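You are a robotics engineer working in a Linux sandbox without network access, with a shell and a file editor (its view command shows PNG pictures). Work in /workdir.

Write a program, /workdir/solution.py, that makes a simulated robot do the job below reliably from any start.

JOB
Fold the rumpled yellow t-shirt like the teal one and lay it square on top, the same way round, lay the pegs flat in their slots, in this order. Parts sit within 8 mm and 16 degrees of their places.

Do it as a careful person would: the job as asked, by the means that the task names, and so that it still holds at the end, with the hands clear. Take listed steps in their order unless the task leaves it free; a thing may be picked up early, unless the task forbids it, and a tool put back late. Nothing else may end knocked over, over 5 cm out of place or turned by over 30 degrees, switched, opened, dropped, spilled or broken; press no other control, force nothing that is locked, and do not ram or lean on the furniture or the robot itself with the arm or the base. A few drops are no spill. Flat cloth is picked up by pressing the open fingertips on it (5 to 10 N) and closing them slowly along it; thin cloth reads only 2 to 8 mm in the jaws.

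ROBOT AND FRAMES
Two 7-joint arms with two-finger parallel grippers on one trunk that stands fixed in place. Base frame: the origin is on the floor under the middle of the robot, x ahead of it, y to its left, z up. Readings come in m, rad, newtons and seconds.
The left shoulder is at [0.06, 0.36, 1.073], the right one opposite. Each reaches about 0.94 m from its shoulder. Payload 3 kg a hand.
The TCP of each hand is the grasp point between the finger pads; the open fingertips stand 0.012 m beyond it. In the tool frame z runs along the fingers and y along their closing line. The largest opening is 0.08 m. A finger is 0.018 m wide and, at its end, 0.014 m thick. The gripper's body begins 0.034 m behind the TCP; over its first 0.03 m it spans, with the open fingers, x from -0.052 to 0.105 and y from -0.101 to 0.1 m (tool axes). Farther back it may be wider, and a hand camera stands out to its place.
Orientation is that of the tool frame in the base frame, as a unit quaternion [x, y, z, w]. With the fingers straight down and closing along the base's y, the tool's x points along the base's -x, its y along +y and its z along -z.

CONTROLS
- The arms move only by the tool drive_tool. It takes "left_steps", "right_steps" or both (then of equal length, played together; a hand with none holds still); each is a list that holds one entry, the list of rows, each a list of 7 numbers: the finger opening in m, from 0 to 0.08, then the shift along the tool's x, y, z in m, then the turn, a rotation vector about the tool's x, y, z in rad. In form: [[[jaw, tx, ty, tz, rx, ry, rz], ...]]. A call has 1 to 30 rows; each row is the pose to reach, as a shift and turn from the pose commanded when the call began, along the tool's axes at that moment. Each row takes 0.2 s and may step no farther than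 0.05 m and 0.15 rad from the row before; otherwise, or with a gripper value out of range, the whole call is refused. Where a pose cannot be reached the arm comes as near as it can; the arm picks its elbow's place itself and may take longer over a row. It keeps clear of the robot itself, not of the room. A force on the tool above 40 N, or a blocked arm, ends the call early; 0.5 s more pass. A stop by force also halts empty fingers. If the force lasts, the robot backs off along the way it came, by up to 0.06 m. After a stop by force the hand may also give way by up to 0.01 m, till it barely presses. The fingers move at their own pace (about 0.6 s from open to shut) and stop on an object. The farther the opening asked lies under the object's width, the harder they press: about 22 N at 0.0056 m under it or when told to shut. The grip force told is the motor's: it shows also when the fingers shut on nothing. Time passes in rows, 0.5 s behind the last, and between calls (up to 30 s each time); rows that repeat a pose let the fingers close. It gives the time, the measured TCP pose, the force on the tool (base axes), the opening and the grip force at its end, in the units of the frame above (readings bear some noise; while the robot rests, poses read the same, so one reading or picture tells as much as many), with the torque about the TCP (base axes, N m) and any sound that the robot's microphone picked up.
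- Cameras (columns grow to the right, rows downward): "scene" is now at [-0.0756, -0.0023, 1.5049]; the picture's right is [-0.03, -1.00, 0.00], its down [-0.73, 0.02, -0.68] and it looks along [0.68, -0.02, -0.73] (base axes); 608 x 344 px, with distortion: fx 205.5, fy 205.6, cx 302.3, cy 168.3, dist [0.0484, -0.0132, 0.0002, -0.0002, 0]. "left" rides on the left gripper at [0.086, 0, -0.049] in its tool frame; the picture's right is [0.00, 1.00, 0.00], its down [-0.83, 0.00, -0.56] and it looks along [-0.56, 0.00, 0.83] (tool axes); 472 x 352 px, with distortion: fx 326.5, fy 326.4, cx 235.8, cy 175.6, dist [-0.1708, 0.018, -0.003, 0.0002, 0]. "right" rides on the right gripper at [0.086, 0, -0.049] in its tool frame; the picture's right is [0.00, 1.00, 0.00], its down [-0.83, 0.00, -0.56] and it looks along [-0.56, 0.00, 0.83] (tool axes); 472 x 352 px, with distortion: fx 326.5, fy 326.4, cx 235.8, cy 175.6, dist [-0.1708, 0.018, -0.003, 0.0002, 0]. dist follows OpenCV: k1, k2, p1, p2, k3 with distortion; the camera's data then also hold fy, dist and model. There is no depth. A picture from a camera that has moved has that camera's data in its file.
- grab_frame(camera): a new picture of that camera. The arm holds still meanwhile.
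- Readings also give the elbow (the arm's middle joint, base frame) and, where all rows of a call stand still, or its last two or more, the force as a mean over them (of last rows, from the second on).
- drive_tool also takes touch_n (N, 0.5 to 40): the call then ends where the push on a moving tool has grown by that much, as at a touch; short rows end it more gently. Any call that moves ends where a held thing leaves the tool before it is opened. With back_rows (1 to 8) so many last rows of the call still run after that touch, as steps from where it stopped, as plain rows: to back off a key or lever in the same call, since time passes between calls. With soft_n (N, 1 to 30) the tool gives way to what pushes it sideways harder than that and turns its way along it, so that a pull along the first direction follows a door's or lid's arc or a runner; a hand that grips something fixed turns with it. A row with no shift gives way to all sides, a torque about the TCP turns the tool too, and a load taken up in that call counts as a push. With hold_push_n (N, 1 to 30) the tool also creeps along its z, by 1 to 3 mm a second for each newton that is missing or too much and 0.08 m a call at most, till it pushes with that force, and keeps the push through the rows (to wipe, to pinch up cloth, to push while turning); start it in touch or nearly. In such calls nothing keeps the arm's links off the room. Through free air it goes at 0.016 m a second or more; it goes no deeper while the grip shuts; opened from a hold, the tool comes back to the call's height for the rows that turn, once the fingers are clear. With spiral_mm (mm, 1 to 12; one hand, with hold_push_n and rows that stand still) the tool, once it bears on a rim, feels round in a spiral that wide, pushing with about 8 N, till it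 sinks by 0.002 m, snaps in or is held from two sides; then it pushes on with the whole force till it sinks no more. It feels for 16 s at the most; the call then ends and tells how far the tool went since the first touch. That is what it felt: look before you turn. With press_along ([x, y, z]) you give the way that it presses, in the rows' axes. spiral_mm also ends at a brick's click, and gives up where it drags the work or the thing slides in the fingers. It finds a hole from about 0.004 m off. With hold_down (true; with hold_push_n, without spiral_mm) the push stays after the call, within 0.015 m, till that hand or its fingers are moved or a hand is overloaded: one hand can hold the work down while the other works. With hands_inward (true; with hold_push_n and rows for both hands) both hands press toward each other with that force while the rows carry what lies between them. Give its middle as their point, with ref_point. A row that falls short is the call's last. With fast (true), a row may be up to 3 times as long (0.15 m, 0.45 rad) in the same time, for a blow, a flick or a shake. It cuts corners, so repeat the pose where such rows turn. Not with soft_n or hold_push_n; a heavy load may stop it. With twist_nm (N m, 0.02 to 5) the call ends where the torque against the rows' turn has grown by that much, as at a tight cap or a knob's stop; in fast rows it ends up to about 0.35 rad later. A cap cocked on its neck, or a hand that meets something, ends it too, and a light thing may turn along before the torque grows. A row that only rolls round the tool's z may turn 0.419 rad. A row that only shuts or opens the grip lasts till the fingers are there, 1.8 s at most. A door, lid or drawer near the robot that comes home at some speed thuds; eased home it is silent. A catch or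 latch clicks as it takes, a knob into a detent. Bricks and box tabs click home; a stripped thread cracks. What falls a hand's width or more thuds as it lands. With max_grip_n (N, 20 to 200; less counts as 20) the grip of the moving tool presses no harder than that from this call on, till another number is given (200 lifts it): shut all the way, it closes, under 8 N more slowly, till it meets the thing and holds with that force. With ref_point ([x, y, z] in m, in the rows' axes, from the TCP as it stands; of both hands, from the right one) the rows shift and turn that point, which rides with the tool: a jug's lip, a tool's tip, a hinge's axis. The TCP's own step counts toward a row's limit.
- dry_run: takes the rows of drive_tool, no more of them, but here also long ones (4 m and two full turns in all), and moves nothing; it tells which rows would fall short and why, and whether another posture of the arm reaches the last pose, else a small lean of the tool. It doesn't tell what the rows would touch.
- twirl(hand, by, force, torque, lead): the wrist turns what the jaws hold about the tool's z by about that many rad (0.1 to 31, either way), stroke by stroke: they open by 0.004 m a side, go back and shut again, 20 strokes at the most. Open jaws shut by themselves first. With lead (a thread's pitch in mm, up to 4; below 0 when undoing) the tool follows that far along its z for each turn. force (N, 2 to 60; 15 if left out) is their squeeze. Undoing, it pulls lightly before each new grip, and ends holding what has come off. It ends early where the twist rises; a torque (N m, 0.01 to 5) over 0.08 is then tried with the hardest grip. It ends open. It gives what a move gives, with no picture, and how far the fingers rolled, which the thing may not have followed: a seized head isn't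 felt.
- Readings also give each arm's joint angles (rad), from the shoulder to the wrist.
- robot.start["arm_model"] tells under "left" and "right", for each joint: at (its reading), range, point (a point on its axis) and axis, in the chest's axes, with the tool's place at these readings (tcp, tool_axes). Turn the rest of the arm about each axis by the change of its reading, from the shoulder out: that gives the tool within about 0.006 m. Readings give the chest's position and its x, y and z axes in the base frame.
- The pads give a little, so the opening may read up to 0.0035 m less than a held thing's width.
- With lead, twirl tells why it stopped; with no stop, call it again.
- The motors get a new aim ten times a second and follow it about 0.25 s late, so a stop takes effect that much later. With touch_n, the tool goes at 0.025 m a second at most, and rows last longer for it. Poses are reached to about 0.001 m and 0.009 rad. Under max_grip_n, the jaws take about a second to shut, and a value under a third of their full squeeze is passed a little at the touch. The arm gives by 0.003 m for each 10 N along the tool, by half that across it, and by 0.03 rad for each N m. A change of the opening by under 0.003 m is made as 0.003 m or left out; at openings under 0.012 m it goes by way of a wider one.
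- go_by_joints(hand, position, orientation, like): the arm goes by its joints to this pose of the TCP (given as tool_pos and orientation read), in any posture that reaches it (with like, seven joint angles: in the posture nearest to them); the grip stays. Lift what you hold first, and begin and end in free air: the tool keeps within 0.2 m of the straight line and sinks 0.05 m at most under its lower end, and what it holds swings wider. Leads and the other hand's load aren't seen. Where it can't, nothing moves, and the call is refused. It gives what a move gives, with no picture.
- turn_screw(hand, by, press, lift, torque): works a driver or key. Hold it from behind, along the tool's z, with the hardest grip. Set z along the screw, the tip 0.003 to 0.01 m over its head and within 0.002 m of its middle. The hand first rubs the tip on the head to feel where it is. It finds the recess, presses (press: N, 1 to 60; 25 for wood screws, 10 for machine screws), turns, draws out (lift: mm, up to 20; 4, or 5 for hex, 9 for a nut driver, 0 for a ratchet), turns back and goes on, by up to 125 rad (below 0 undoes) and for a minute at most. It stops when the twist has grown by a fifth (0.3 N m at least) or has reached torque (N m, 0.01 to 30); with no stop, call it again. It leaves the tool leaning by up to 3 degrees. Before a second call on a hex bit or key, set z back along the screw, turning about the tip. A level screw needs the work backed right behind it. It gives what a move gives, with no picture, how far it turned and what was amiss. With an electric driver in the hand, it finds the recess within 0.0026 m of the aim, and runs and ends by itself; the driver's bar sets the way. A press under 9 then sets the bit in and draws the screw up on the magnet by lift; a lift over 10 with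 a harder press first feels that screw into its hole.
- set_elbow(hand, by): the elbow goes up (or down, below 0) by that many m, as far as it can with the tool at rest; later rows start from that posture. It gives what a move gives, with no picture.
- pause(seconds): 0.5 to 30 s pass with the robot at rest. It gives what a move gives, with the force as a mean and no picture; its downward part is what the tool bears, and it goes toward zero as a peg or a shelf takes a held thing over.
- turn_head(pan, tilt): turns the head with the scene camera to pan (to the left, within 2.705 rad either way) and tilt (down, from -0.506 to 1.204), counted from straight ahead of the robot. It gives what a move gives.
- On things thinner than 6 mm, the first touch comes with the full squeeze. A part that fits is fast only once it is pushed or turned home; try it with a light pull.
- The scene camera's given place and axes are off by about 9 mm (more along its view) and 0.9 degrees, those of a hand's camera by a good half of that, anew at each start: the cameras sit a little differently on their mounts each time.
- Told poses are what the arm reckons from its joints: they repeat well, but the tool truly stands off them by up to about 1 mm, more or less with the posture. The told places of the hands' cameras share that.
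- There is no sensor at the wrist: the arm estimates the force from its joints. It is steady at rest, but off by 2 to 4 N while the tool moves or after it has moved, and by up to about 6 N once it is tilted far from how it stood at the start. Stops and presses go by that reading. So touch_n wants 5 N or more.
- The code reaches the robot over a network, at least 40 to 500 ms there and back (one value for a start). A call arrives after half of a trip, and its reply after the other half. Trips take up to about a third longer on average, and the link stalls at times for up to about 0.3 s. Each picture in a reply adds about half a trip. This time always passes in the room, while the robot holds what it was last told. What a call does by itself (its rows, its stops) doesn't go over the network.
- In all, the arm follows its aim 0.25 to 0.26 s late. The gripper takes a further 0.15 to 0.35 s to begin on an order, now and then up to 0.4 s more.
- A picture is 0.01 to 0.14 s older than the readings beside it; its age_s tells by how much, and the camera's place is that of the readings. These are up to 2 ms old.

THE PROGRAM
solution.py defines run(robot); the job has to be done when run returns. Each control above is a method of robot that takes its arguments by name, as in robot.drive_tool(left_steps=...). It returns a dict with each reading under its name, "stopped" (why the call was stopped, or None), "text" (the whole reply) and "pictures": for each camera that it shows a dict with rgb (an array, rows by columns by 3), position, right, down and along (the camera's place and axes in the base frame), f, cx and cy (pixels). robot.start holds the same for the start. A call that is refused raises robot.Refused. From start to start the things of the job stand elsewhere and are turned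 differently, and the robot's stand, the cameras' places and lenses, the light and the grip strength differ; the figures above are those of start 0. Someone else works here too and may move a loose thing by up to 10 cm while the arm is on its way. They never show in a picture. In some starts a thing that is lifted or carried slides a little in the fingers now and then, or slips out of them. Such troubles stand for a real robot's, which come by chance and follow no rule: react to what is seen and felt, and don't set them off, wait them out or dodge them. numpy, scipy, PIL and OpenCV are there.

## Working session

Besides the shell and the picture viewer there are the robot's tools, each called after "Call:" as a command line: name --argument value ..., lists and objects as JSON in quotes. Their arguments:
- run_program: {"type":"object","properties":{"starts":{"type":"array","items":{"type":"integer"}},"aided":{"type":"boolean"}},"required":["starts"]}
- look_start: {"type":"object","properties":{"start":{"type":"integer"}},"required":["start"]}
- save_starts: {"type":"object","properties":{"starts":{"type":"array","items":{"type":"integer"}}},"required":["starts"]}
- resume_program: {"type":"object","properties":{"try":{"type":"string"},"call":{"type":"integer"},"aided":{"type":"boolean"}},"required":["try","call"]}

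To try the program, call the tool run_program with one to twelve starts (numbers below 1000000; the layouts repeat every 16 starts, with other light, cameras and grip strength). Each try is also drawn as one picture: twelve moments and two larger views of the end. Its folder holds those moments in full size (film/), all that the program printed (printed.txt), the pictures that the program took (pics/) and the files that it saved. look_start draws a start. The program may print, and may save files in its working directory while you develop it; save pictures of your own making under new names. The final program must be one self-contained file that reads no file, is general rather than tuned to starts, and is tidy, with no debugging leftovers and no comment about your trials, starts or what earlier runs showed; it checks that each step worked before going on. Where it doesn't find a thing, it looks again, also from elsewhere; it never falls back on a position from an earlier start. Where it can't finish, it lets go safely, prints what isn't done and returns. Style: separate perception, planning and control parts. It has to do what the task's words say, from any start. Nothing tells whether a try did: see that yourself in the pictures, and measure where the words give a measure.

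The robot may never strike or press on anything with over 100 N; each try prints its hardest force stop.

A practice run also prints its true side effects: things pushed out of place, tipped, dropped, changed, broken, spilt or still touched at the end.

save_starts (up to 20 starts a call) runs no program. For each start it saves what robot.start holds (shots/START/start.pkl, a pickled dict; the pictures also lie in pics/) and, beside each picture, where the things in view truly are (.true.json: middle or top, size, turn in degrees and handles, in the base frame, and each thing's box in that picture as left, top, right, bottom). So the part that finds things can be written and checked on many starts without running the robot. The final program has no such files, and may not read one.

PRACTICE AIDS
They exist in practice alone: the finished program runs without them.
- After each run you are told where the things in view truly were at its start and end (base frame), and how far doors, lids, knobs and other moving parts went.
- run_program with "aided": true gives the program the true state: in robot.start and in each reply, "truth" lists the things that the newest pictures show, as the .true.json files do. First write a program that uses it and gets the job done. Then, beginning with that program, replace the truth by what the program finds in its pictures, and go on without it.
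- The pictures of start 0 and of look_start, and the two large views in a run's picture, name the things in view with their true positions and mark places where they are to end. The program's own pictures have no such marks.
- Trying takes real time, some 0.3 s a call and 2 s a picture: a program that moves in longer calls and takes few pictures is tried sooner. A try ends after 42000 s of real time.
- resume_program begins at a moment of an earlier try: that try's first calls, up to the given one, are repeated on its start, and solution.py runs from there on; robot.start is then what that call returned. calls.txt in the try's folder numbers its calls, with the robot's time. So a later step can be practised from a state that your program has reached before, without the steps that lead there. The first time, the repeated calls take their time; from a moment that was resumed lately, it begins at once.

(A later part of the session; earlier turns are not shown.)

View /workdir/v/a.png

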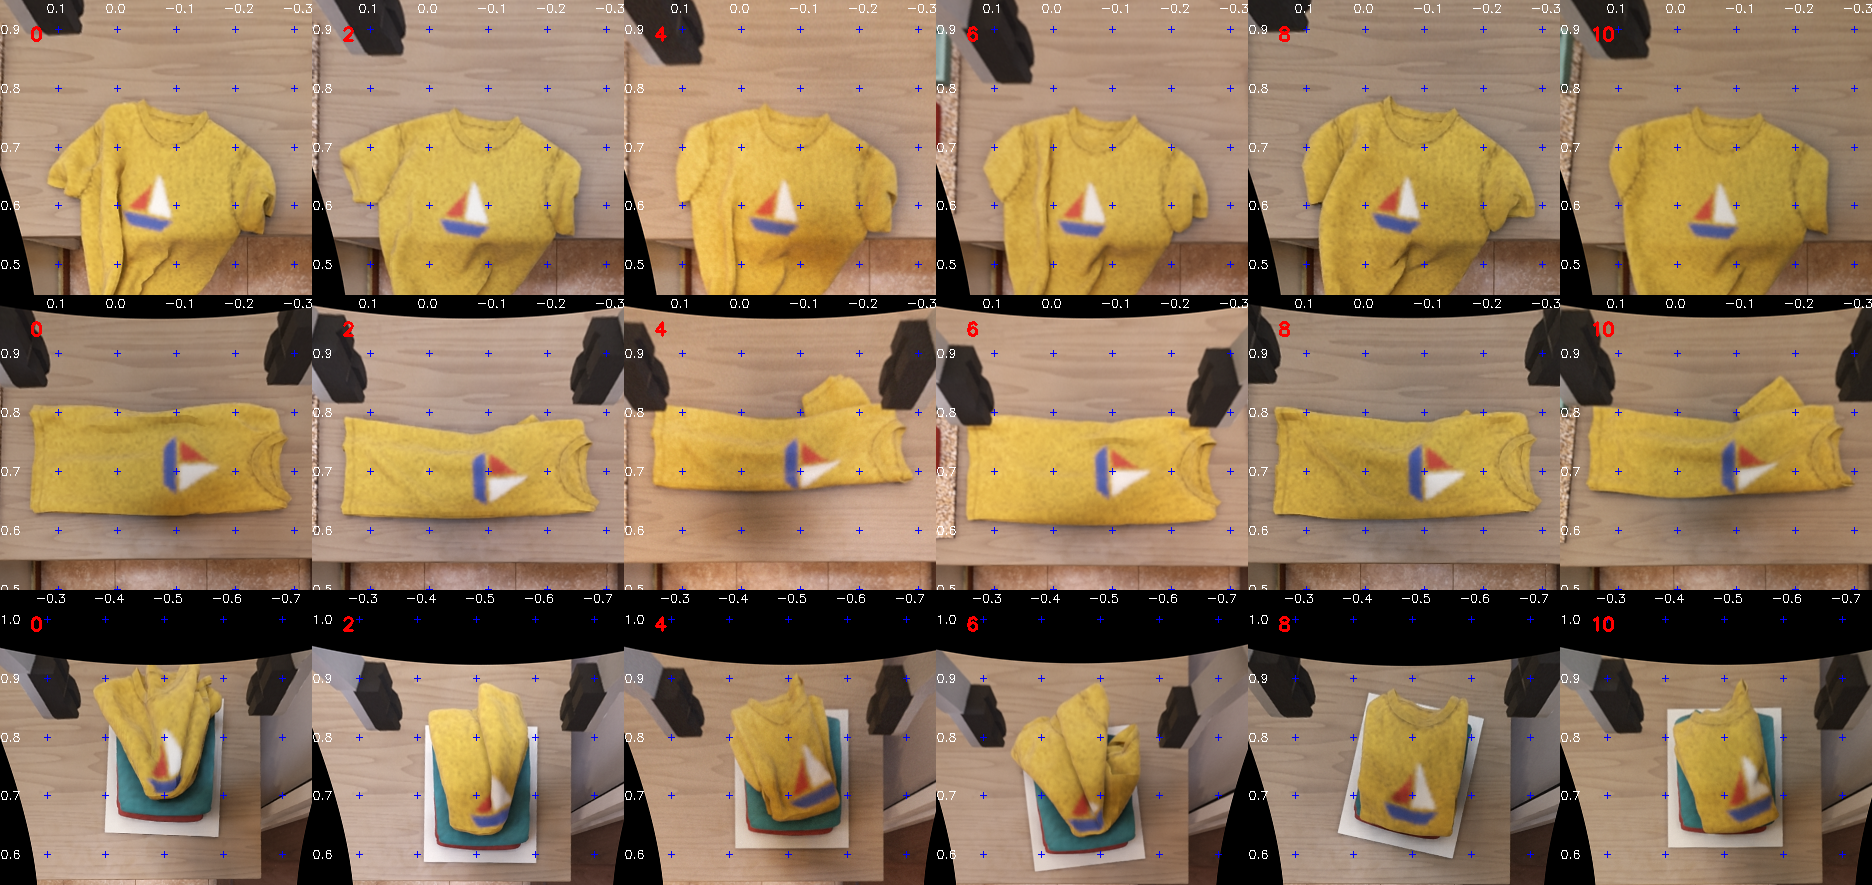

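```bash
cd /workdir; ls; cat dev.py; cat solution.py
```

```text
__pycache__
cam.py
dev.py
kin.py
mont.py
pics
runs
shots
show.py
solution.py
start0
tr.py
v
import os, sys, time, pickle
import numpy as np, cv2
from scipy.spatial.transform import Rotation as Rot
from kin import *
from cam import *
H=('left','right')
CAM_DIR=np.array([-0.56,0,0.83]);CAM_POS=np.array([0.086,0,-0.049])
def look_pose(eye,target,down=(0,0,-1)):
    """tool pose whose camera is at eye, looks at target, picture's down towards `down`"""
    eye=np.array(eye,float);a=np.array(target,float)-eye;a/=np.linalg.norm(a)
    d=np.array(down,float);d-=a*(a@d);d/=np.linalg.norm(d);r=np.cross(d,a)
    C=np.array([[0,1,0],[-.829,0,-.559],[-.559,0,.829]]).T
    R=Rot.from_matrix(np.array([r,d,a]).T@C.T).as_matrix()
    return eye-R@CAM_POS,R
class Bot:
    def __init__(s, robot):
        s.r = robot; s.last = dict(robot.start); s.t0=time.time()
        if 'left_opening' not in s.last: s.upd(robot.pause(seconds=0.5))
        s.jaw = {h: (0.0 if s.last[h+'_grip_force']>5 else min(0.08,s.last[h+'_opening'])) for h in H}; s.n=0
    def upd(s, rep):
        s.last.update(rep); return rep
    def pose(s, h):
        return np.array(s.last[h+'_tool_pos']), Rot.from_quat(s.last[h+'_orientation']).as_matrix()
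    def rows(s,seqs,**kw):
        """seqs: hand -> list of (p,R,jaw) absolute"""
        args={}
        for h,seq in seqs.items():
            p0,R0=s.pose(h)
            args[h+'_steps']=[[[float(j),*(R0.T@(np.array(p)-p0)),*Rot.from_matrix(R0.T@R).as_rotvec()] for p,R,j in seq]]
            s.jaw[h]=seq[-1][2]
        t=time.time();t0=s.last.get('time_s',0)
        rep=s.upd(s.r.drive_tool(**args,**kw))
        print(f"[{rep['time_s']:.1f}] {len(seq)} rows {time.time()-t:.0f}s",rep['stopped'] or '',kw or '',*[f"| {h[0]} {np.round(s.pose(h)[0],3)} err {np.linalg.norm(s.pose(h)[0]-seqs[h][-1][0])*1000:.0f}mm {np.degrees(Rot.from_matrix(s.pose(h)[1].T@seqs[h][-1][1]).magnitude()):.0f}deg F{rep[h+'_wrist_force']} o{rep[h+'_opening']}" for h in seqs],flush=True)
        return rep
    def move(s, step=0.045, turn=0.13, hold=0, **goals):
        """goals: hand -> (p,R) or list of such"""
        kw = {k: goals.pop(k) for k in list(goals) if k not in H}
        goals={h:(g if isinstance(g,list) else [g]) for h,g in goals.items()}
        m=max(len(g) for g in goals.values())
        cur={h:s.pose(h) for h in goals};seqs={h:[] for h in goals}
        for i in range(m):
            nxt={h:g[min(i,len(g)-1)] for h,g in goals.items()}
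            nxt={h:(np.array(g[0],float),cur[h][1] if g[1] is None else g[1]) for h,g in nxt.items()}
            n=1
            for h in goals:
                n=max(n,int(np.ceil(np.linalg.norm(nxt[h][0]-cur[h][0])/step)),int(np.ceil(Rot.from_matrix(cur[h][1].T@nxt[h][1]).magnitude()/turn)))
            for h in goals:
                (p0,R0),(p,R)=cur[h],nxt[h];w=Rot.from_matrix(R0.T@R).as_rotvec()
                seqs[h]+=[(p0+(p-p0)*k/n,R0@Rot.from_rotvec(w*k/n).as_matrix(),s.jaw[h]) for k in range(1,n+1)]
            cur=nxt
        for h in goals: seqs[h]+=[seqs[h][-1]]*hold
        N=len(seqs[h]);per=int(np.ceil(N/np.ceil(N/22)))if N>30 or kw.get('split') else 30
        for i in range(0,N,per):
            rep=s.rows({h:q[i:i+per] for h,q in seqs.items()},**kw)
            if rep['stopped']:break
        return rep
    def grip(s,n=1,**jaws):
        kw = {k: jaws.pop(k) for k in list(jaws) if k not in H}
        seqs={h:[(*s.pose(h),s.jaw[h]+(j-s.jaw[h])*k/n) for k in range(1,n+1)] for h,j in jaws.items()}
        return s.rows(seqs,**kw)
    def grab(s, cam):
        rep = s.r.grab_frame(camera=cam)
        for t in rep.get('truth') or []:
            if t['name'].startswith('yellow'): s.truth=t;print('   truth',{k:v for k,v in t.items() if k not in('name','box')})
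        return Cam(rep['pictures'][cam])
    def joints(s,h,p,R,like=None):
        kw={} if like is None else {'like':[float(x) for x in like]}
        rep=s.upd(s.r.go_by_joints(hand=h,position=[float(x) for x in p],orientation=[float(x) for x in Rot.from_matrix(R).as_quat()],**kw))
        print(f"[{rep['time_s']:.1f}] joints",h,rep['stopped'],np.round(s.pose(h)[0],3),rep[h+'_joint angles'])
        return rep
SH={'left':np.array([0.06,0.36]),'right':np.array([0.06,-0.36])}
def start_no():
    import re
    return int(re.search(r'start(\d+)',os.getcwd()).group(1))
def grot(yaw,lean):
    """closing line level; camera side towards yaw+180; tips lean towards yaw"""
    return tool_rot(yaw,lean,yaw)
def tip_pose(xy,R,z):
    """TCP pose with the fingertips' lowest edge at height z over xy"""
    p=np.array([xy[0],xy[1],z+0.009*abs(R[2,0])])-0.012*R[:,2]
    return p,R
def pinch(b,g,opening=0.04,z=0.74,n=4,push=7,above=0.06):
    for h in g:b.jaw[h]=opening
    b.move(**{h:[(tip_pose(xy,R,z+0.006)[0]+np.array([0,0,above]),R),tip_pose(xy,R,z+0.006)] for h,(xy,R) in g.items()})
    b.rows({h:[(*b.pose(h),opening)]*4+[(*b.pose(h),opening*(1-k/n)) for k in range(1,n+1)] for h in g},hold_push_n=push)
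def log_to_file():
    sys.stdout=open('log.txt','w',buffering=1)
def pinch2(b,g,opening=0.04,z=0.74,mode='push',n=2,push=7,above=0.05,depth=0.0):
    for h in g:b.jaw[h]=opening[h] if isinstance(opening,dict) else opening
    op=dict(b.jaw)
    up=np.array([0,0,above])
    if mode=='push':
        b.move(**{h:[(tip_pose(xy,R,z)[0]+up,R),tip_pose(xy,R,z+0.012),tip_pose(xy,R,z+0.003)] for h,(xy,R) in g.items()})
        b.rows({h:[(*b.pose(h),op[h])]+[(*b.pose(h),op[h]*(1-k/n)) for k in range(1,n+1)] for h in g},hold_push_n=push)
    else:
        b.move(**{h:[(tip_pose(xy,R,z)[0]+up,R),tip_pose(xy,R,z+0.012),tip_pose(xy,R,z+0.003),tip_pose(xy,R,z-depth)] for h,(xy,R) in g.items()})
        b.grip(n,**{h:0 for h in g})
def survey(b,h='right',x=0.5,y=-0.12,z=1.2,lean=-8):
    b.move(**{h:([x,y,z],grot(0,lean))});return b.grab(h)
def stretch(h,p,R):
    z=R[:,2];d=np.array(p)-0.207*z-np.r_[SH[h],1.073];al=d@z
    return np.hypot(al,np.sqrt(max(d@d-al*al,0))-0.088)
def fit(h,p,R,lim=0.70):
    """lean the tool outwards as little as needed to reach p"""
    d=np.array(p[:2])-SH[h];ax=np.array([d[1],-d[0],0])/np.linalg.norm(d)
    for a in range(0,70,2):
        Q=Rot.from_rotvec(ax*np.radians(a)).as_matrix()@R
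        if stretch(h,p,Q)<=lim:break
    else: print('UNREACHABLE',h,p)
    return np.array(p,float),Q
def path(b,L,**kw): return b.move(left=[fit('left',*l[0]) for l in L],right=[fit('right',*l[1]) for l in L],**kw)
def thing(rep,name): return [t for t in rep['truth'] if t['name'].startswith(name)][0]
import sys; sys.path.insert(0,'/workdir')
from dev import *
def run(robot):
    log_to_file()
    b = Bot(robot); s=start_no(); print(time.strftime('%X'))
    b.move(right=([0.62,-0.45,1.08],grot(0,-15)));teal=thing(robot.grab_frame(camera='right'),'folded teal');print(teal)
    RL=grot(-30,18);RR=grot(10,20)
    b.jaw={'left':.035,'right':.035}
    b.move(left=([0.70,0.0,0.92],RL),right=([0.82,-0.24,0.92],RR))
    pinch2(b,{'left':((0.762,-0.043),RL),'right':((0.875,-0.222),RR)},0.035,n=1)
    yc=-0.06
    def both(x,z,w,lean,yaw=25): return ([x,yc+w/2,z],grot(-yaw,lean)),([x,yc-w/2,z],grot(yaw,lean))
    path(b,[(([0.74,0.0,0.85],RL),([0.82,-0.24,0.85],RR)),both(0.58,1.15,0.36,15),both(0.48,1.12,0.43,10),both(0.50,0.98,0.43,10),both(0.66,0.86,0.43,10,15),both(0.88,0.80,0.42,25,5)])
    b.grip(left=0.04,right=0.04);b.jaw['right']=0.08
    b.move(left=[([0.84,0.17,0.92],None),([0.55,0.25,1.0],grot(0,0))],right=[([0.84,-0.29,0.92],None),([0.50,-0.10,1.12],grot(0,-8))])
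    b.grab('right')
    c=np.array(b.truth['own_corners'])[:2,:2];c=c[np.argsort(-c[:,1])]
    u=(c[0]-c[1])/np.linalg.norm(c[0]-c[1]);v=np.array([u[1],-u[0]]);yaw=np.degrees(np.arctan2(v[1],v[0]));mid=c.mean(0)
    g={'left':(mid+u*0.09+v*0.014,grot(yaw,0)),'right':(c[1]+0.02*u+0.02*v,grot(yaw+45,0))}
    pinch2(b,g,0.035,n=1,above=0.08)
    w=np.linalg.norm(g['left'][0]-g['right'][0])-0.015
    Y={'left':0.02,'right':0.02-w}
    def hem(x,z,lean): return tuple(([x,Y[h],z],tool_rot(a,lean,0)) for h,a in zip(H,(0,45)))
    if s%2==0: path(b,[hem(0.62,0.88,0),hem(0.70,1.22,10),hem(0.80,1.20,30),hem(0.76,1.08,30),hem(0.56,0.86,25),hem(0.38,0.775,0)])
    else: path(b,[hem(0.57,0.84,0),hem(0.45,0.90,0),hem(0.36,0.85,0),hem(0.33,0.775,0)])
    b.grip(right=0.04);b.jaw['right']=0.08
    b.move(right=[(b.pose('right')[0]+[0,-.04,.12],None),([0.55,-0.17,1.10],grot(0,-10))])
    b.grab('right')
    neck=np.array(b.truth['neck'][:2]);ph=b.pose('left')[0][:2]
    d=neck-ph;ang=np.arctan2(d[1],d[0])+np.arcsin(0.085/np.linalg.norm(d));v=np.array([np.cos(ang),np.sin(ang)]);u=np.array([-v[1],v[0]])
    sp=neck+0.09*u-0.028*v
    pinch2(b,{'right':(sp,fit('right',[*sp,.755],grot(np.degrees(ang),0))[1])},0.03,n=1,above=0.1)
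    L=np.linalg.norm(sp-ph);ym=-0.055
    def line(x,y,h,yaw,lean=0):
        e=np.array([np.cos(np.radians(yaw)),np.sin(np.radians(yaw)),0])*L/2;m=np.array([x,y,0.752+h]);R=tool_rot(yaw,lean,0)
        return (m-e,R),(m+e,R)
    m=(sp+ph)/2
    path(b,[line(m[0],m[1],0.15,np.degrees(ang)),line(0.58,-0.02,0.28,-25),line(0.60,ym,0.36,-55),line(0.66,ym,0.38,-90),line(0.86,ym,0.37,-90,25)])
    b.grab('scene')
    J=(s//2)%3
    if J==0: P=[(0.80,0.27,25),(0.74,0.21,25),(0.58,0.16,10),(0.62,0.165,0),(0.68,0.145,0),(0.735,0.10,0),(0.77,0.05,0),(0.78,0.015,0)]
    elif J==1: P=[(0.80,0.27,25),(0.74,0.21,25),(0.60,0.10,25),(0.49,0.08,25),(0.55,0.12,10),(0.62,0.13,0),(0.72,0.09,0),(0.78,0.015,0)]
    else: P=[(0.80,0.27,25),(0.74,0.21,25),(0.62,0.10,25),(0.52,0.05,25),(0.58,0.07,10),(0.70,0.07,0),(0.80,0.015,0)]
    path(b,[line(x,ym,h,-90,l) for x,h,l in P[:-4]],step=0.035)
    b.grab('scene')
    path(b,[line(x,ym,h,-90,l) for x,h,l in P[-4:]],step=0.03)
    b.grip(left=0.025,right=0.025)
    b.move(left=(b.pose('left')[0]+[0,0.02,.08],None),right=(b.pose('right')[0]+[0,-0.02,.08],None))
    b.jaw['right']=0.08
    b.move(left=([0.55,0.30,1.0],grot(-30,0)),right=([0.60,-0.07,1.05],grot(0,-15)))
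    b.grab('right')
    C=np.array(b.truth['corners'])[:,:2];neck=np.array(b.truth['neck'][:2]);mid=np.array(b.truth['centre'][:2])
    a=(neck-mid)/np.linalg.norm(neck-mid);pp=neck-0.212*a;yaw=np.degrees(np.arctan2(a[1],a[0]))+90
    op=0.05 if s<6 else 0.08
    pinch2(b,{'right':(pp,grot(yaw,0))},op,n=2,z=0.748,above=0.08)
    psi=teal['yaw']+90;a=np.array([np.cos(np.radians(psi)),np.sin(np.radians(psi)),0]);c=np.array([*teal['centre'][:2],0.80])
    def at(d,h,lean): return fit('right',c+a*d+[0,0,h],tool_rot(90+psi,lean,psi))
    b.move(right=([*pp,1.04],None),step=0.03)
    b.move(right=[at(0.0,0.25,0),at(0.15,0.23,25)],left=look_pose([0.62,0.1,1.0],[0.85,-0.4,0.92],(0,0,1)) if 0 else ([0.55,0.30,1.0],None))
    b.grab('scene')
    b.move(right=[at(0.15,0.18,25),at(0.02,0.08,30),at(-0.095,0.025,30)],step=0.03)
    b.grip(right=0.03)
    p,R=b.pose('right');b.move(right=[(p-0.05*R[:,2],R),(p-0.05*R[:,2]+[0,0,.08],R)]);b.jaw['right']=0.08
    b.move(right=([0.66,c[1],1.02],grot(0,-15)))
    b.grab('right')
    print(time.strftime('%X'))
```

```bash
cd /workdir; cat cam.py kin.py show.py mont.py tr.py; ls runs; ls runs/008_start8 runs/008_start8/*; cat runs/008_start8/log.txt
```

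```text
import numpy as np, cv2, json
class Cam:
    def __init__(s,p):
        s.rgb=p['rgb'];s.pos=np.array(p['position'],float)
        R=np.array([p['right'],p['down'],p['along']],float);u,_,v=np.linalg.svd(R);s.R=u@v
        s.K=np.array([[p['f'],0,p['cx']],[0,p.get('fy',p['f']),p['cy']],[0,0,1.]]);s.d=np.array(p.get('dist',[0]*5),float)
    def project(s,P):
        Q=(np.asarray(P,float)-s.pos)@s.R.T
        z=np.maximum(Q[...,2],1e-6);x=Q[...,0]/z;y=Q[...,1]/z;r2=x*x+y*y
        k1,k2,p1,p2,k3=s.d;g=1+k1*r2+k2*r2**2+k3*r2**3
        u=s.K[0,0]*(x*g+2*p1*x*y+p2*(r2+2*x*x))+s.K[0,2];v=s.K[1,1]*(y*g+p1*(r2+2*y*y)+2*p2*x*y)+s.K[1,2]
        bad=(r2>(1.6 if s.K[0,0]>320 else 3.5))|(Q[...,2]<=0)
        return np.stack([np.where(bad,-1e4,u),np.where(bad,-1e4,v)],-1)
    def rays(s,uv):
        n=cv2.undistortPoints(np.asarray(uv,float).reshape(-1,1,2),s.K,s.d).reshape(-1,2)
        return np.c_[n,np.ones(len(n))]@s.R
    def at_z(s,uv,z):
        r=s.rays(uv);return s.pos+r*((z-s.pos[2])/r[:,2])[:,None]
    def top(s,z=0.742,x=(0.45,1.15),y=(-0.7,0.5),res=0.0015,grid=True):
        X,Y=np.meshgrid(np.arange(x[1],x[0],-res),np.arange(y[1],y[0],-res),indexing='ij')
        uv=s.project(np.stack([X,Y,np.full_like(X,z)],-1)).astype(np.float32)
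        im=cv2.remap(s.rgb,uv[...,0],uv[...,1],cv2.INTER_CUBIC)[:,:,::-1].copy()
        if grid:
            for gx in np.arange(np.ceil(x[0]*10)/10,x[1],.1):
                cv2.putText(im,f'{gx:.1f}',(0,int((x[1]-gx)/res)+4),0,.4,(255,255,255))
                for gy in np.arange(np.ceil(y[0]*10)/10,y[1],.1):
                    cv2.drawMarker(im,(int((y[1]-gy)/res),int((x[1]-gx)/res)),(255,0,0),0,7)
            for gy in np.arange(np.ceil(y[0]*10)/10,y[1],.1):
                cv2.putText(im,f'{gy:.1f}',(int((y[1]-gy)/res)-12,12),0,.4,(255,255,255))
        return im
def loadcam(f):
    f=f.replace('.png','');p=json.load(open(f+'.json'));p['rgb']=cv2.imread(f+'.png')[:,:,::-1].copy();return Cam(p)
import numpy as np, pickle
from scipy.spatial.transform import Rotation as Rot
DOWN = np.diag([-1.0, 1.0, -1.0])
def tool_rot(yaw=0.0, lean=0.0, lean_dir=0.0):
    a = np.radians(lean_dir)
    axis = np.array([np.sin(a), -np.cos(a), 0.0])
    return Rot.from_rotvec(axis*np.radians(lean)).as_matrix() @ Rot.from_euler('z', yaw, degrees=True).as_matrix() @ DOWN
def rod(a,t):
    K=np.array([[0,-a[2],a[1]],[a[2],0,-a[0]],[-a[1],a[0],0]])
    return np.eye(3)+np.sin(t)*K+(1-np.cos(t))*K@K
class Kin:
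    def __init__(s,m,chest):
        s.at=np.array(m['at']);s.rng=np.array(m['range']);s.pt=np.array(m['point'])+chest
        s.ax=np.array(m['axis']);s.ax/=np.linalg.norm(s.ax,axis=1)[:,None]
        s.tcp=np.array(m['tcp'])+chest;s.R=Rot.from_matrix(np.array(m['tool_axes']).T).as_matrix()
    def fk(s,q):
        R=np.eye(3);t=np.zeros(3);P=[];A=[]
        for i in range(7):
            P.append(R@s.pt[i]+t);A.append(R@s.ax[i])
            r=rod(s.ax[i],q[i]-s.at[i])
            t=t+R@(s.pt[i]-r@s.pt[i]);R=R@r
        return R@s.tcp+t,R@s.R,np.array(P),np.array(A)
    def ik(s,p,R,q0=None,it=80):
        q=np.array(s.at if q0 is None else q0,float)
        for _ in range(it):
            x,Rx,P,A=s.fk(q)
            e=np.r_[p-x,0.3*Rot.from_matrix(R@Rx.T).as_rotvec()]
            if np.linalg.norm(e)<2e-4:break
            J=np.r_[np.cross(A,x-P).T,0.3*A.T]
            free=np.ones(7)
            for _ in range(2):
                Jf=J*free
                dq=Jf.T@np.linalg.solve(Jf@Jf.T+1e-4*np.eye(6),e)
                free[((q<=s.rng[:,0]+.051)&(dq<0))|((q>=s.rng[:,1]-.051)&(dq>0))]=0
            dq*=min(1,0.3/np.abs(dq).max())
            q=np.clip(q+dq,s.rng[:,0]+.05,s.rng[:,1]-.05)
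        return q,np.linalg.norm(e)
def load():
    d=pickle.load(open('/workdir/shots/0/start.pkl','rb'))
    return {h:Kin(d['arm_model'][h],np.array(d['chest position'])) for h in('left','right')}
if __name__=='__main__':
    K=load()
    for lean in [0,15,30,45]:
        print('lean',lean)
        for y in [0.36,0.2,0.1,0,-0.1,-0.2,-0.36,-0.5]:
            k=K['right'];q=k.ik(np.array([.55,y,.9]),tool_rot())[0];best=0
            for x in np.arange(.4,1.0,.01):
                ld=np.degrees(np.arctan2(y+.36,x-.06))
                q,e=k.ik(np.array([x,y,.752]),tool_rot(0,lean,ld),q)
                if e<1e-3:best=x
            print(y,round(best,2),end=' | ')
        print()
"""show.py RUN [raw|top] [slice] [starts]"""
import sys,glob,cv2,os,re
from cam import *
from mont import sheet
def dirs(run):
    if run=='-': run=os.path.basename(sorted(glob.glob('/workdir/runs/*'))[-1])[:3]
    return sorted(glob.glob(f'/workdir/runs/{int(run):03d}_*'),key=lambda d:int(re.search(r'start(\d+)',d).group(1)))
if __name__=='__main__':
    a=sys.argv[1:]+[None]*6
    mode=a[1] or 'raw';ims=[];n=0
    for d in dirs(a[0] or '-'):
        st=re.search(r'start(\d+)',d).group(1)
        if a[3] and a[3]!='-' and st not in a[3].split(','):continue
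        fs=[f for f in sorted(glob.glob(d+'/pics/*.png')) if '/000_' not in f]
        if a[2]: fs=[f for sl in a[2].split(',') for f in (lambda r:r if isinstance(r,list) else [r])(eval('fs['+sl+']'))]
        n=max(n,len(fs))
        for f in fs:
            if mode=='top': im=loadcam(f).top(x=(.45,1.15),y=(-.45,.35),res=.0017)
            elif mode=='front':
                c=loadcam(f);Z,Y=np.meshgrid(np.arange(1.4,.75,-.0017),np.arange(.3,-.45,-.0017),indexing='ij')
                uv=c.project(np.stack([Y*0+.58,Y,Z],-1)).astype(np.float32);im=cv2.remap(c.rgb,uv[...,0],uv[...,1],cv2.INTER_CUBIC)[:,:,::-1]
            else:
                im=cv2.imread(f)
                if 'scene' in f: im=im[:,68:540]
            im=im.copy();cv2.putText(im,st+':'+os.path.basename(f)[:-4],(30,30),0,.5,(0,0,255),1);ims.append(im)
    cv2.imwrite('/workdir/v/a.png',sheet(ims,int(a[4]) if a[4] else min(len(ims),4 if len(ims)>6 or len(ims)==4 else 3)))
import pickle,json,numpy as np,cv2
def sheet(ims,cols):
    h=max(i.shape[0] for i in ims);w=max(i.shape[1] for i in ims)
    rows=(len(ims)+cols-1)//cols
    S=np.zeros((rows*h,cols*w,3),np.uint8)
    for k,i in enumerate(ims):
        S[k//cols*h:k//cols*h+i.shape[0],k%cols*w:k%cols*w+i.shape[1]]=i
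    return S
if __name__=='__main__':
    for cam in ['scene','right','left']:
        ims=[]
        for s in range(16):
            d=pickle.load(open(f'shots/{s}/start.pkl','rb'))
            im=d['pictures'][cam]['rgb'][:,:,::-1].copy()
            cv2.putText(im,str(s),(5,25),0,0.8,(0,0,255),2)
            ims.append(im)
        cv2.imwrite(f'v/{cam}.png',sheet(ims,4 if cam!='scene' else 3))
    for s in range(16):
        T={}
        for cam in ['scene','right','left']:
            for t in json.load(open(f'shots/{s}/pics/000_{cam}.true.json'))['things']:
                t.pop('box');T[(t['name'],tuple(t['centre']))]=t
        print('--',s)
        for t in T.values():
            if 'peg'==t['name'][-3:]: print('  ',t['name'],t['centre'],t['yaw'],t['size'],end=';')
            else: print(t)
        print()
import json
for s in range(16):
    T={}
    for cam in ['scene','right','left']:
        for t in json.load(open(f'shots/{s}/pics/000_{cam}.true.json'))['things']:
            t.pop('box',0);T[(t['name'],tuple(t['centre']))]=t
    print('--',s)
    for t in T.values():
        if 'peg'==t['name'][-3:]: print(' ',t['centre'][:2],t['yaw'],end=';')
        elif 'shirt' in t['name']: print(t['name'],t['centre'],t['own_corners'],t['neck'])
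        else: print(t['name'],t['centre'],t['yaw'],t['size'])
    print()
002_start1
003_start1
004_start1
005_start3
006_start1
006_start2
006_start3
006_start4
007_start0
007_start1
007_start10
007_start11
007_start2
007_start3
007_start4
007_start5
007_start6
007_start7
007_start8
007_start9
008_start0
008_start1
008_start10
008_start11
008_start2
008_start3
008_start4
008_start5
008_start6
008_start7
008_start8
008_start9
runs/008_start8/calls.txt
runs/008_start8/film.png
runs/008_start8/log.txt
runs/008_start8/printed.txt
runs/008_start8/solution.py

runs/008_start8:
calls.txt
film
film.png
log.txt
pics
printed.txt
solution.py

runs/008_start8/film:
00_0s.png
01_6s.png
02_22s.png
03_29s.png
04_40s.png
05_49s.png
06_54s.png
07_59s.png
08_71s.png
09_77s.png
10_87s.png
11_92s.png

runs/008_start8/pics:
000_left.json
000_left.png
000_right.json
000_right.png
000_scene.json
000_scene.png
002_right.json
002_right.png
012_right.json
012_right.png
020_right.json
020_right.png
027_scene.json
027_scene.png
029_scene.json
029_scene.png
035_right.json
035_right.png
042_scene.json
042_scene.png
048_right.json
048_right.png
17:18:28
[2.6] 10 rows 8s   | r [ 0.62 -0.45  1.08] err 0mm 0deg F[-0.6, 0.4, -0.5] o0.08
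{'name': 'folded teal t-shirt', 'centre': [0.763, -0.499, 0.777], 'size': [0.189, 0.229, 0.021], 'yaw': -101.0, 'tilt': 0, 'foot_top_z': [0.767, 0.788]}
[5.9] 12 rows 9s   | l [ 0.7   -0.001  0.919] err 1mm 0deg F[0.4, 0.3, 2.8] o0.0352 | r [ 0.82  -0.241  0.919] err 1mm 0deg F[2.2, -0.7, -2.6] o0.0346
[7.7] 6 rows 61s   | l [ 0.759 -0.041  0.758] err 1mm 0deg F[-0.3, 0.0, 3.5] o0.0352 | r [ 0.871 -0.223  0.759] err 1mm 0deg F[0.5, 0.8, -0.2] o0.0349
[10.4] 2 rows 226s  {'hold_push_n': 7} | l [ 0.76  -0.041  0.757] err 1mm 0deg F[-0.7, 0.1, 7.2] o0.0026 | r [ 0.873 -0.221  0.758] err 3mm 0deg F[-0.9, 1.5, 6.9] o0.0029
[17.0] 30 rows 314s   | l [0.88  0.149 0.798] err 3mm 0deg F[-1.0, 0.3, 2.8] o0.0026 | r [ 0.879 -0.271  0.794] err 6mm 1deg F[0.5, 0.5, 0.5] o0.0029
[18.2] 1 rows 50s   | l [0.88  0.149 0.798] err 1mm 0deg F[-0.6, 0.1, 2.7] o0.0406 | r [ 0.879 -0.271  0.794] err 1mm 0deg F[2.0, -0.4, -0.6] o0.0397
[22.2] 13 rows 48s   | l [0.551 0.25  1.   ] err 1mm 0deg F[0.7, 0.1, 2.2] o0.0406 | r [ 0.503 -0.1    1.121] err 4mm 0deg F[0.1, 0.1, 0.1] o0.0797
   truth {'centre': [0.787, -0.059, 0.747], 'corners': [[0.587, -0.219, 0.751], [0.904, -0.282, 0.747], [0.905, 0.176, 0.742], [0.581, 0.094, 0.75]], 'top_z': 0.778, 'own_corners': [[0.581, 0.094, 0.75], [0.587, -0.219, 0.751], [0.886, -0.287, 0.744], [0.9, 0.156, 0.749]], 'lies_open': 0.75, 'neck': [0.878, -0.077, 0.742]}
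[26.1] 11 rows 61s   | l [0.594 0.027 0.756] err 3mm 0deg F[0.5, 0.6, 2.3] o0.0355 | r [ 0.606 -0.198  0.756] err 1mm 0deg F[1.1, -1.5, 1.5] o0.0355
[28.6] 2 rows 109s  {'hold_push_n': 7} | l [0.595 0.026 0.755] err 1mm 0deg F[-1.7, 0.2, 5.9] o0.0035 | r [ 0.607 -0.197  0.755] err 2mm 0deg F[0.2, 3.1, 7.5] o0.0019
[35.0] 29 rows 282s   | l [0.38  0.021 0.774] err 2mm 1deg F[0.3, 1.1, 2.7] o0.0035 | r [ 0.378 -0.193  0.772] err 4mm 0deg F[-0.1, 1.7, -0.9] o0.0016
[37.2] 1 rows 90s   | r [ 0.378 -0.192  0.772] err 1mm 0deg F[0.0, 1.7, 0.1] o0.0397
[40.0] 10 rows 90s   | r [ 0.549 -0.17   1.1  ] err 1mm 0deg F[1.4, 0.2, 0.0] o0.0797
   truth {'centre': [0.572, -0.06, 0.728], 'corners': [[0.586, -0.284, 0.743], [0.765, -0.151, 0.742], [0.712, 0.083, 0.745], [0.365, 0.037, 0.72]], 'top_z': 0.773, 'own_corners': [[0.366, 0.032, 0.709], [0.428, -0.092, 0.561], [0.597, -0.278, 0.741], [0.65, 0.061, 0.741]], 'lies_open': 0.68, 'neck': [0.76, -0.095, 0.742]}
[43.0] 11 rows 85s   | r [ 0.74  -0.003  0.757] err 2mm 0deg F[0.9, 1.2, 0.0] o0.0298
[48.8] 2 rows 151s  {'hold_push_n': 7} | r [ 0.742 -0.002  0.755] err 3mm 0deg F[0.2, 0.6, 7.1] o0.0038
[54.3] 23 rows 139s   | l [0.861 0.126 1.12 ] err 3mm 0deg F[-0.2, 0.9, 1.8] o0.0032 | r [ 0.858 -0.235  1.119] err 4mm 0deg F[-0.7, 0.7, -2.7] o0.0035
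   truth {'centre': [0.86, -0.078, 0.989], 'corners': [[0.861, -0.281, 1.076], [0.875, -0.28, 0.977], [0.887, 0.144, 1.074], [0.852, 0.151, 0.875]], 'top_z': 1.121, 'own_corners': [[0.881, 0.147, 1.064], [0.852, 0.151, 0.875], [0.829, -0.186, 0.779], [0.89, -0.188, 0.971]], 'lies_open': 0.17, 'neck': [0.872, -0.269, 1.023]}
[58.6] 17 rows 98s   | l [0.49  0.125 0.832] err 1mm 0deg F[0.5, 1.1, 2.4] o0.0032 | r [ 0.491 -0.237  0.83 ] err 2mm 0deg F[1.6, 0.9, -1.8] o0.0035
   truth {'centre': [0.575, -0.079, 0.759], 'corners': [[0.498, -0.283, 0.788], [0.776, -0.18, 0.744], [0.692, 0.149, 0.752], [0.492, 0.14, 0.828]], 'top_z': 0.832, 'own_corners': [[0.525, 0.145, 0.781], [0.686, 0.149, 0.742], [0.776, -0.18, 0.744], [0.599, -0.191, 0.754]], 'lies_open': 0.63, 'neck': [0.54, -0.276, 0.752]}
[62.4] 14 rows 103s   | l [0.781 0.124 0.768] err 2mm 1deg F[-0.1, -0.7, 3.0] o0.0032 | r [ 0.78  -0.235  0.767] err 0mm 0deg F[0.2, 1.4, -0.5] o0.0035
[63.7] 1 rows 29s   | l [0.78  0.125 0.768] err 1mm 0deg F[-0.5, -0.5, 1.8] o0.025 | r [ 0.78  -0.235  0.766] err 1mm 0deg F[0.0, 1.3, -0.6] o0.0246
[64.8] 2 rows 20s   | l [0.781 0.145 0.848] err 1mm 0deg F[-1.5, -0.5, 1.6] o0.025 | r [ 0.78  -0.255  0.847] err 1mm 0deg F[0.9, 0.5, -1.8] o0.0246
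[68.9] 13 rows 11s   | l [0.55  0.298 1.   ] err 2mm 0deg F[-2.1, -1.3, 1.7] o0.025 | r [ 0.601 -0.07   1.05 ] err 1mm 0deg F[0.3, 1.4, 0.1] o0.0794
   truth {'centre': [0.706, -0.08, 0.748], 'corners': [[0.635, -0.279, 0.743], [0.79, -0.26, 0.749], [0.792, 0.137, 0.753], [0.627, 0.144, 0.75]], 'top_z': 0.768, 'own_corners': [[0.745, 0.148, 0.742], [0.699, 0.148, 0.742], [0.792, -0.177, 0.741], [0.643, -0.199, 0.75]], 'lies_open': 0.46, 'neck': [0.702, -0.273, 0.742]}
[71.5] 9 rows 19s   | r [ 0.705 -0.061  0.762] err 1mm 1deg F[-1.2, -1.1, -0.9] o0.0794
[74.5] 3 rows 111s  {'hold_push_n': 7} | r [ 0.707 -0.061  0.758] err 4mm 1deg F[-1.3, -1.0, 8.5] o0.007
[77.1] 10 rows 79s   | r [ 0.707 -0.064  1.036] err 5mm 0deg F[1.7, 0.1, -3.8] o0.007
[81.6] 15 rows 128s   | r [ 0.91  -0.527  1.029] err 2mm 0deg F[-0.2, -0.2, -2.0] o0.0067 | l [0.55  0.301 1.   ] err 1mm 0deg F[-0.5, 1.7, 1.3] o0.025
   truth {'centre': [0.919, -0.531, 0.943], 'corners': [[0.954, -0.596, 0.833], [0.991, -0.47, 0.859], [0.906, -0.46, 1.012], [0.871, -0.595, 1.012]], 'top_z': 1.047, 'own_corners': [[0.919, -0.502, 0.83], [0.889, -0.517, 0.839], [0.902, -0.541, 0.883], [0.93, -0.583, 0.905]], 'lies_open': 0.09, 'neck': [0.935, -0.531, 0.84]}
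[85.2] 13 rows 100s   | r [ 0.669 -0.481  0.825] err 1mm 0deg F[1.4, -0.4, -1.6] o0.0067
[87.2] 1 rows 55s   | r [ 0.669 -0.481  0.824] err 1mm 0deg F[1.2, 0.0, -1.2] o0.0294
[88.6] 4 rows 33s   | r [ 0.644 -0.477  0.947] err 1mm 0deg F[0.6, -0.8, -2.9] o0.0294
[91.7] 12 rows 12s   | r [ 0.661 -0.498  1.02 ] err 1mm 0deg F[0.5, 0.7, -1.3] o0.0797
   truth {'centre': [0.745, -0.5, 0.804], 'corners': [[0.852, -0.583, 0.808], [0.855, -0.43, 0.798], [0.664, -0.414, 0.801], [0.634, -0.559, 0.807]], 'top_z': 0.833, 'own_corners': [[0.853, -0.477, 0.801], [0.84, -0.52, 0.796], [0.795, -0.532, 0.797], [0.778, -0.56, 0.811]], 'lies_open': 0.24, 'neck': [0.849, -0.516, 0.794]}
18:00:56
```

```bash
cd /workdir; python show.py 8 raw 5:8 0,2,8,6 3; for s in 0 2 4 6 8 10; do echo == $s; grep -A3 "hold_push" runs/008_start$s/log.txt | tail -4 | cut -c1-200; done
```

```text
== 0
[79.9] 3 rows 210s  {'hold_push_n': 7} | r [ 0.717 -0.062  0.755] err 9mm 0deg F[-1.3, 0.3, 7.2] o0.006
[82.7] 10 rows 62s   | r [ 0.715 -0.062  1.036] err 4mm 0deg F[-1.4, -0.7, -2.6] o0.0034
[87.3] 18 rows 99s   | r [ 0.932 -0.502  1.03 ] err 1mm 1deg F[0.3, 0.7, -1.1] o0.0034 | l [0.55  0.3   1.001] err 1mm 0deg F[-0.5, 0.4, 0.4] o0.0247
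   truth {'centre': [0.934, -0.507, 0.892], 'corners': [[0.993, -0.57, 0.817], [0.999, -0.426, 0.846], [0.871, -0.428, 0.825], [0.873, -0.573, 0.797]], 'top_z': 1.03, 'own_corners': [[0.891, -0.425, 0
== 2
[80.8] 3 rows 204s  {'hold_push_n': 7} | r [ 0.705 -0.059  0.757] err 6mm 0deg F[-0.7, -0.8, 7.2] o0.0043
[83.3] 10 rows 56s   | r [ 0.705 -0.058  1.038] err 3mm 0deg F[-0.1, -0.2, -1.8] o0.0041
[87.6] 17 rows 89s   | r [ 0.881 -0.506  1.028] err 2mm 1deg F[-0.4, -1.0, -0.8] o0.0041 | l [0.55 0.3  1.  ] err 1mm 0deg F[1.1, 0.3, -0.3] o0.0254
   truth {'centre': [0.884, -0.505, 0.89], 'corners': [[0.782, -0.555, 0.789], [0.965, -0.529, 0.805], [0.959, -0.451, 0.831], [0.811, -0.468, 0.807]], 'top_z': 1.027, 'own_corners': [[0.819, -0.463, 
== 4
[84.4] 3 rows 83s  {'hold_push_n': 7} | r [ 0.748 -0.064  0.759] err 5mm 1deg F[-0.3, -0.6, 8.2] o0.0077
[87.2] 10 rows 81s   | r [ 0.744 -0.065  1.034] err 6mm 0deg F[0.6, 1.8, -1.9] o0.0076
[91.7] 18 rows 112s   | r [ 0.908 -0.506  1.033] err 3mm 1deg F[1.3, -0.8, -1.2] o0.0067 | l [0.55 0.3  1.  ] err 0mm 0deg F[0.7, -0.7, 0.0] o0.025
   truth {'centre': [0.917, -0.499, 0.928], 'corners': [[0.911, -0.583, 1.002], [0.996, -0.459, 0.86], [0.921, -0.409, 0.877], [0.845, -0.467, 0.847]], 'top_z': 1.041, 'own_corners': [[0.894, -0.477, 
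== 6
[74.2] 3 rows 87s  {'hold_push_n': 7} | r [ 0.709 -0.061  0.756] err 6mm 0deg F[-1.1, -2.3, 7.9] o0.0036
[76.9] 10 rows 66s   | r [ 0.708 -0.059  1.037] err 3mm 0deg F[1.4, 0.0, 0.0] o0.0036
[81.3] 18 rows 115s   | r [ 0.878 -0.453  1.03 ] err 2mm 1deg F[2.5, 0.0, -0.7] o0.0034 | l [0.55  0.301 1.001] err 1mm 0deg F[-1.6, -1.0, 1.2] o0.025
   truth {'centre': [0.885, -0.45, 0.891], 'corners': [[0.958, -0.488, 0.807], [0.963, -0.385, 0.835], [0.817, -0.37, 0.818], [0.794, -0.524, 0.798]], 'top_z': 1.029, 'own_corners': [[0.836, -0.374, 0
== 8
[74.5] 3 rows 111s  {'hold_push_n': 7} | r [ 0.707 -0.061  0.758] err 4mm 1deg F[-1.3, -1.0, 8.5] o0.007
[77.1] 10 rows 79s   | r [ 0.707 -0.064  1.036] err 5mm 0deg F[1.7, 0.1, -3.8] o0.007
[81.6] 15 rows 128s   | r [ 0.91  -0.527  1.029] err 2mm 0deg F[-0.2, -0.2, -2.0] o0.0067 | l [0.55  0.301 1.   ] err 1mm 0deg F[-0.5, 1.7, 1.3] o0.025
   truth {'centre': [0.919, -0.531, 0.943], 'corners': [[0.954, -0.596, 0.833], [0.991, -0.47, 0.859], [0.906, -0.46, 1.012], [0.871, -0.595, 1.012]], 'top_z': 1.047, 'own_corners': [[0.919, -0.502, 0
== 10
[84.5] 3 rows 142s  {'hold_push_n': 7} | r [ 0.744 -0.059  0.76 ] err 4mm 0deg F[0.3, 0.3, 7.6] o0.0099
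[88.2] 10 rows 92s   | r [ 0.743 -0.06   1.036] err 4mm 0deg F[-0.6, -0.1, -1.1] o0.0099
[93.5] 17 rows 134s   | r [ 0.917 -0.498  1.03 ] err 1mm 0deg F[-0.5, -1.0, 0.8] o0.0095 | l [0.549 0.3   1.   ] err 1mm 0deg F[-0.3, 0.6, -0.7] o0.0247
   truth {'centre': [0.931, -0.494, 0.942], 'corners': [[0.918, -0.58, 1.017], [1.001, -0.488, 0.825], [0.956, -0.41, 0.892], [0.864, -0.513, 0.855]], 'top_z': 1.05, 'own_corners': [[0.902, -0.495, 0.
```

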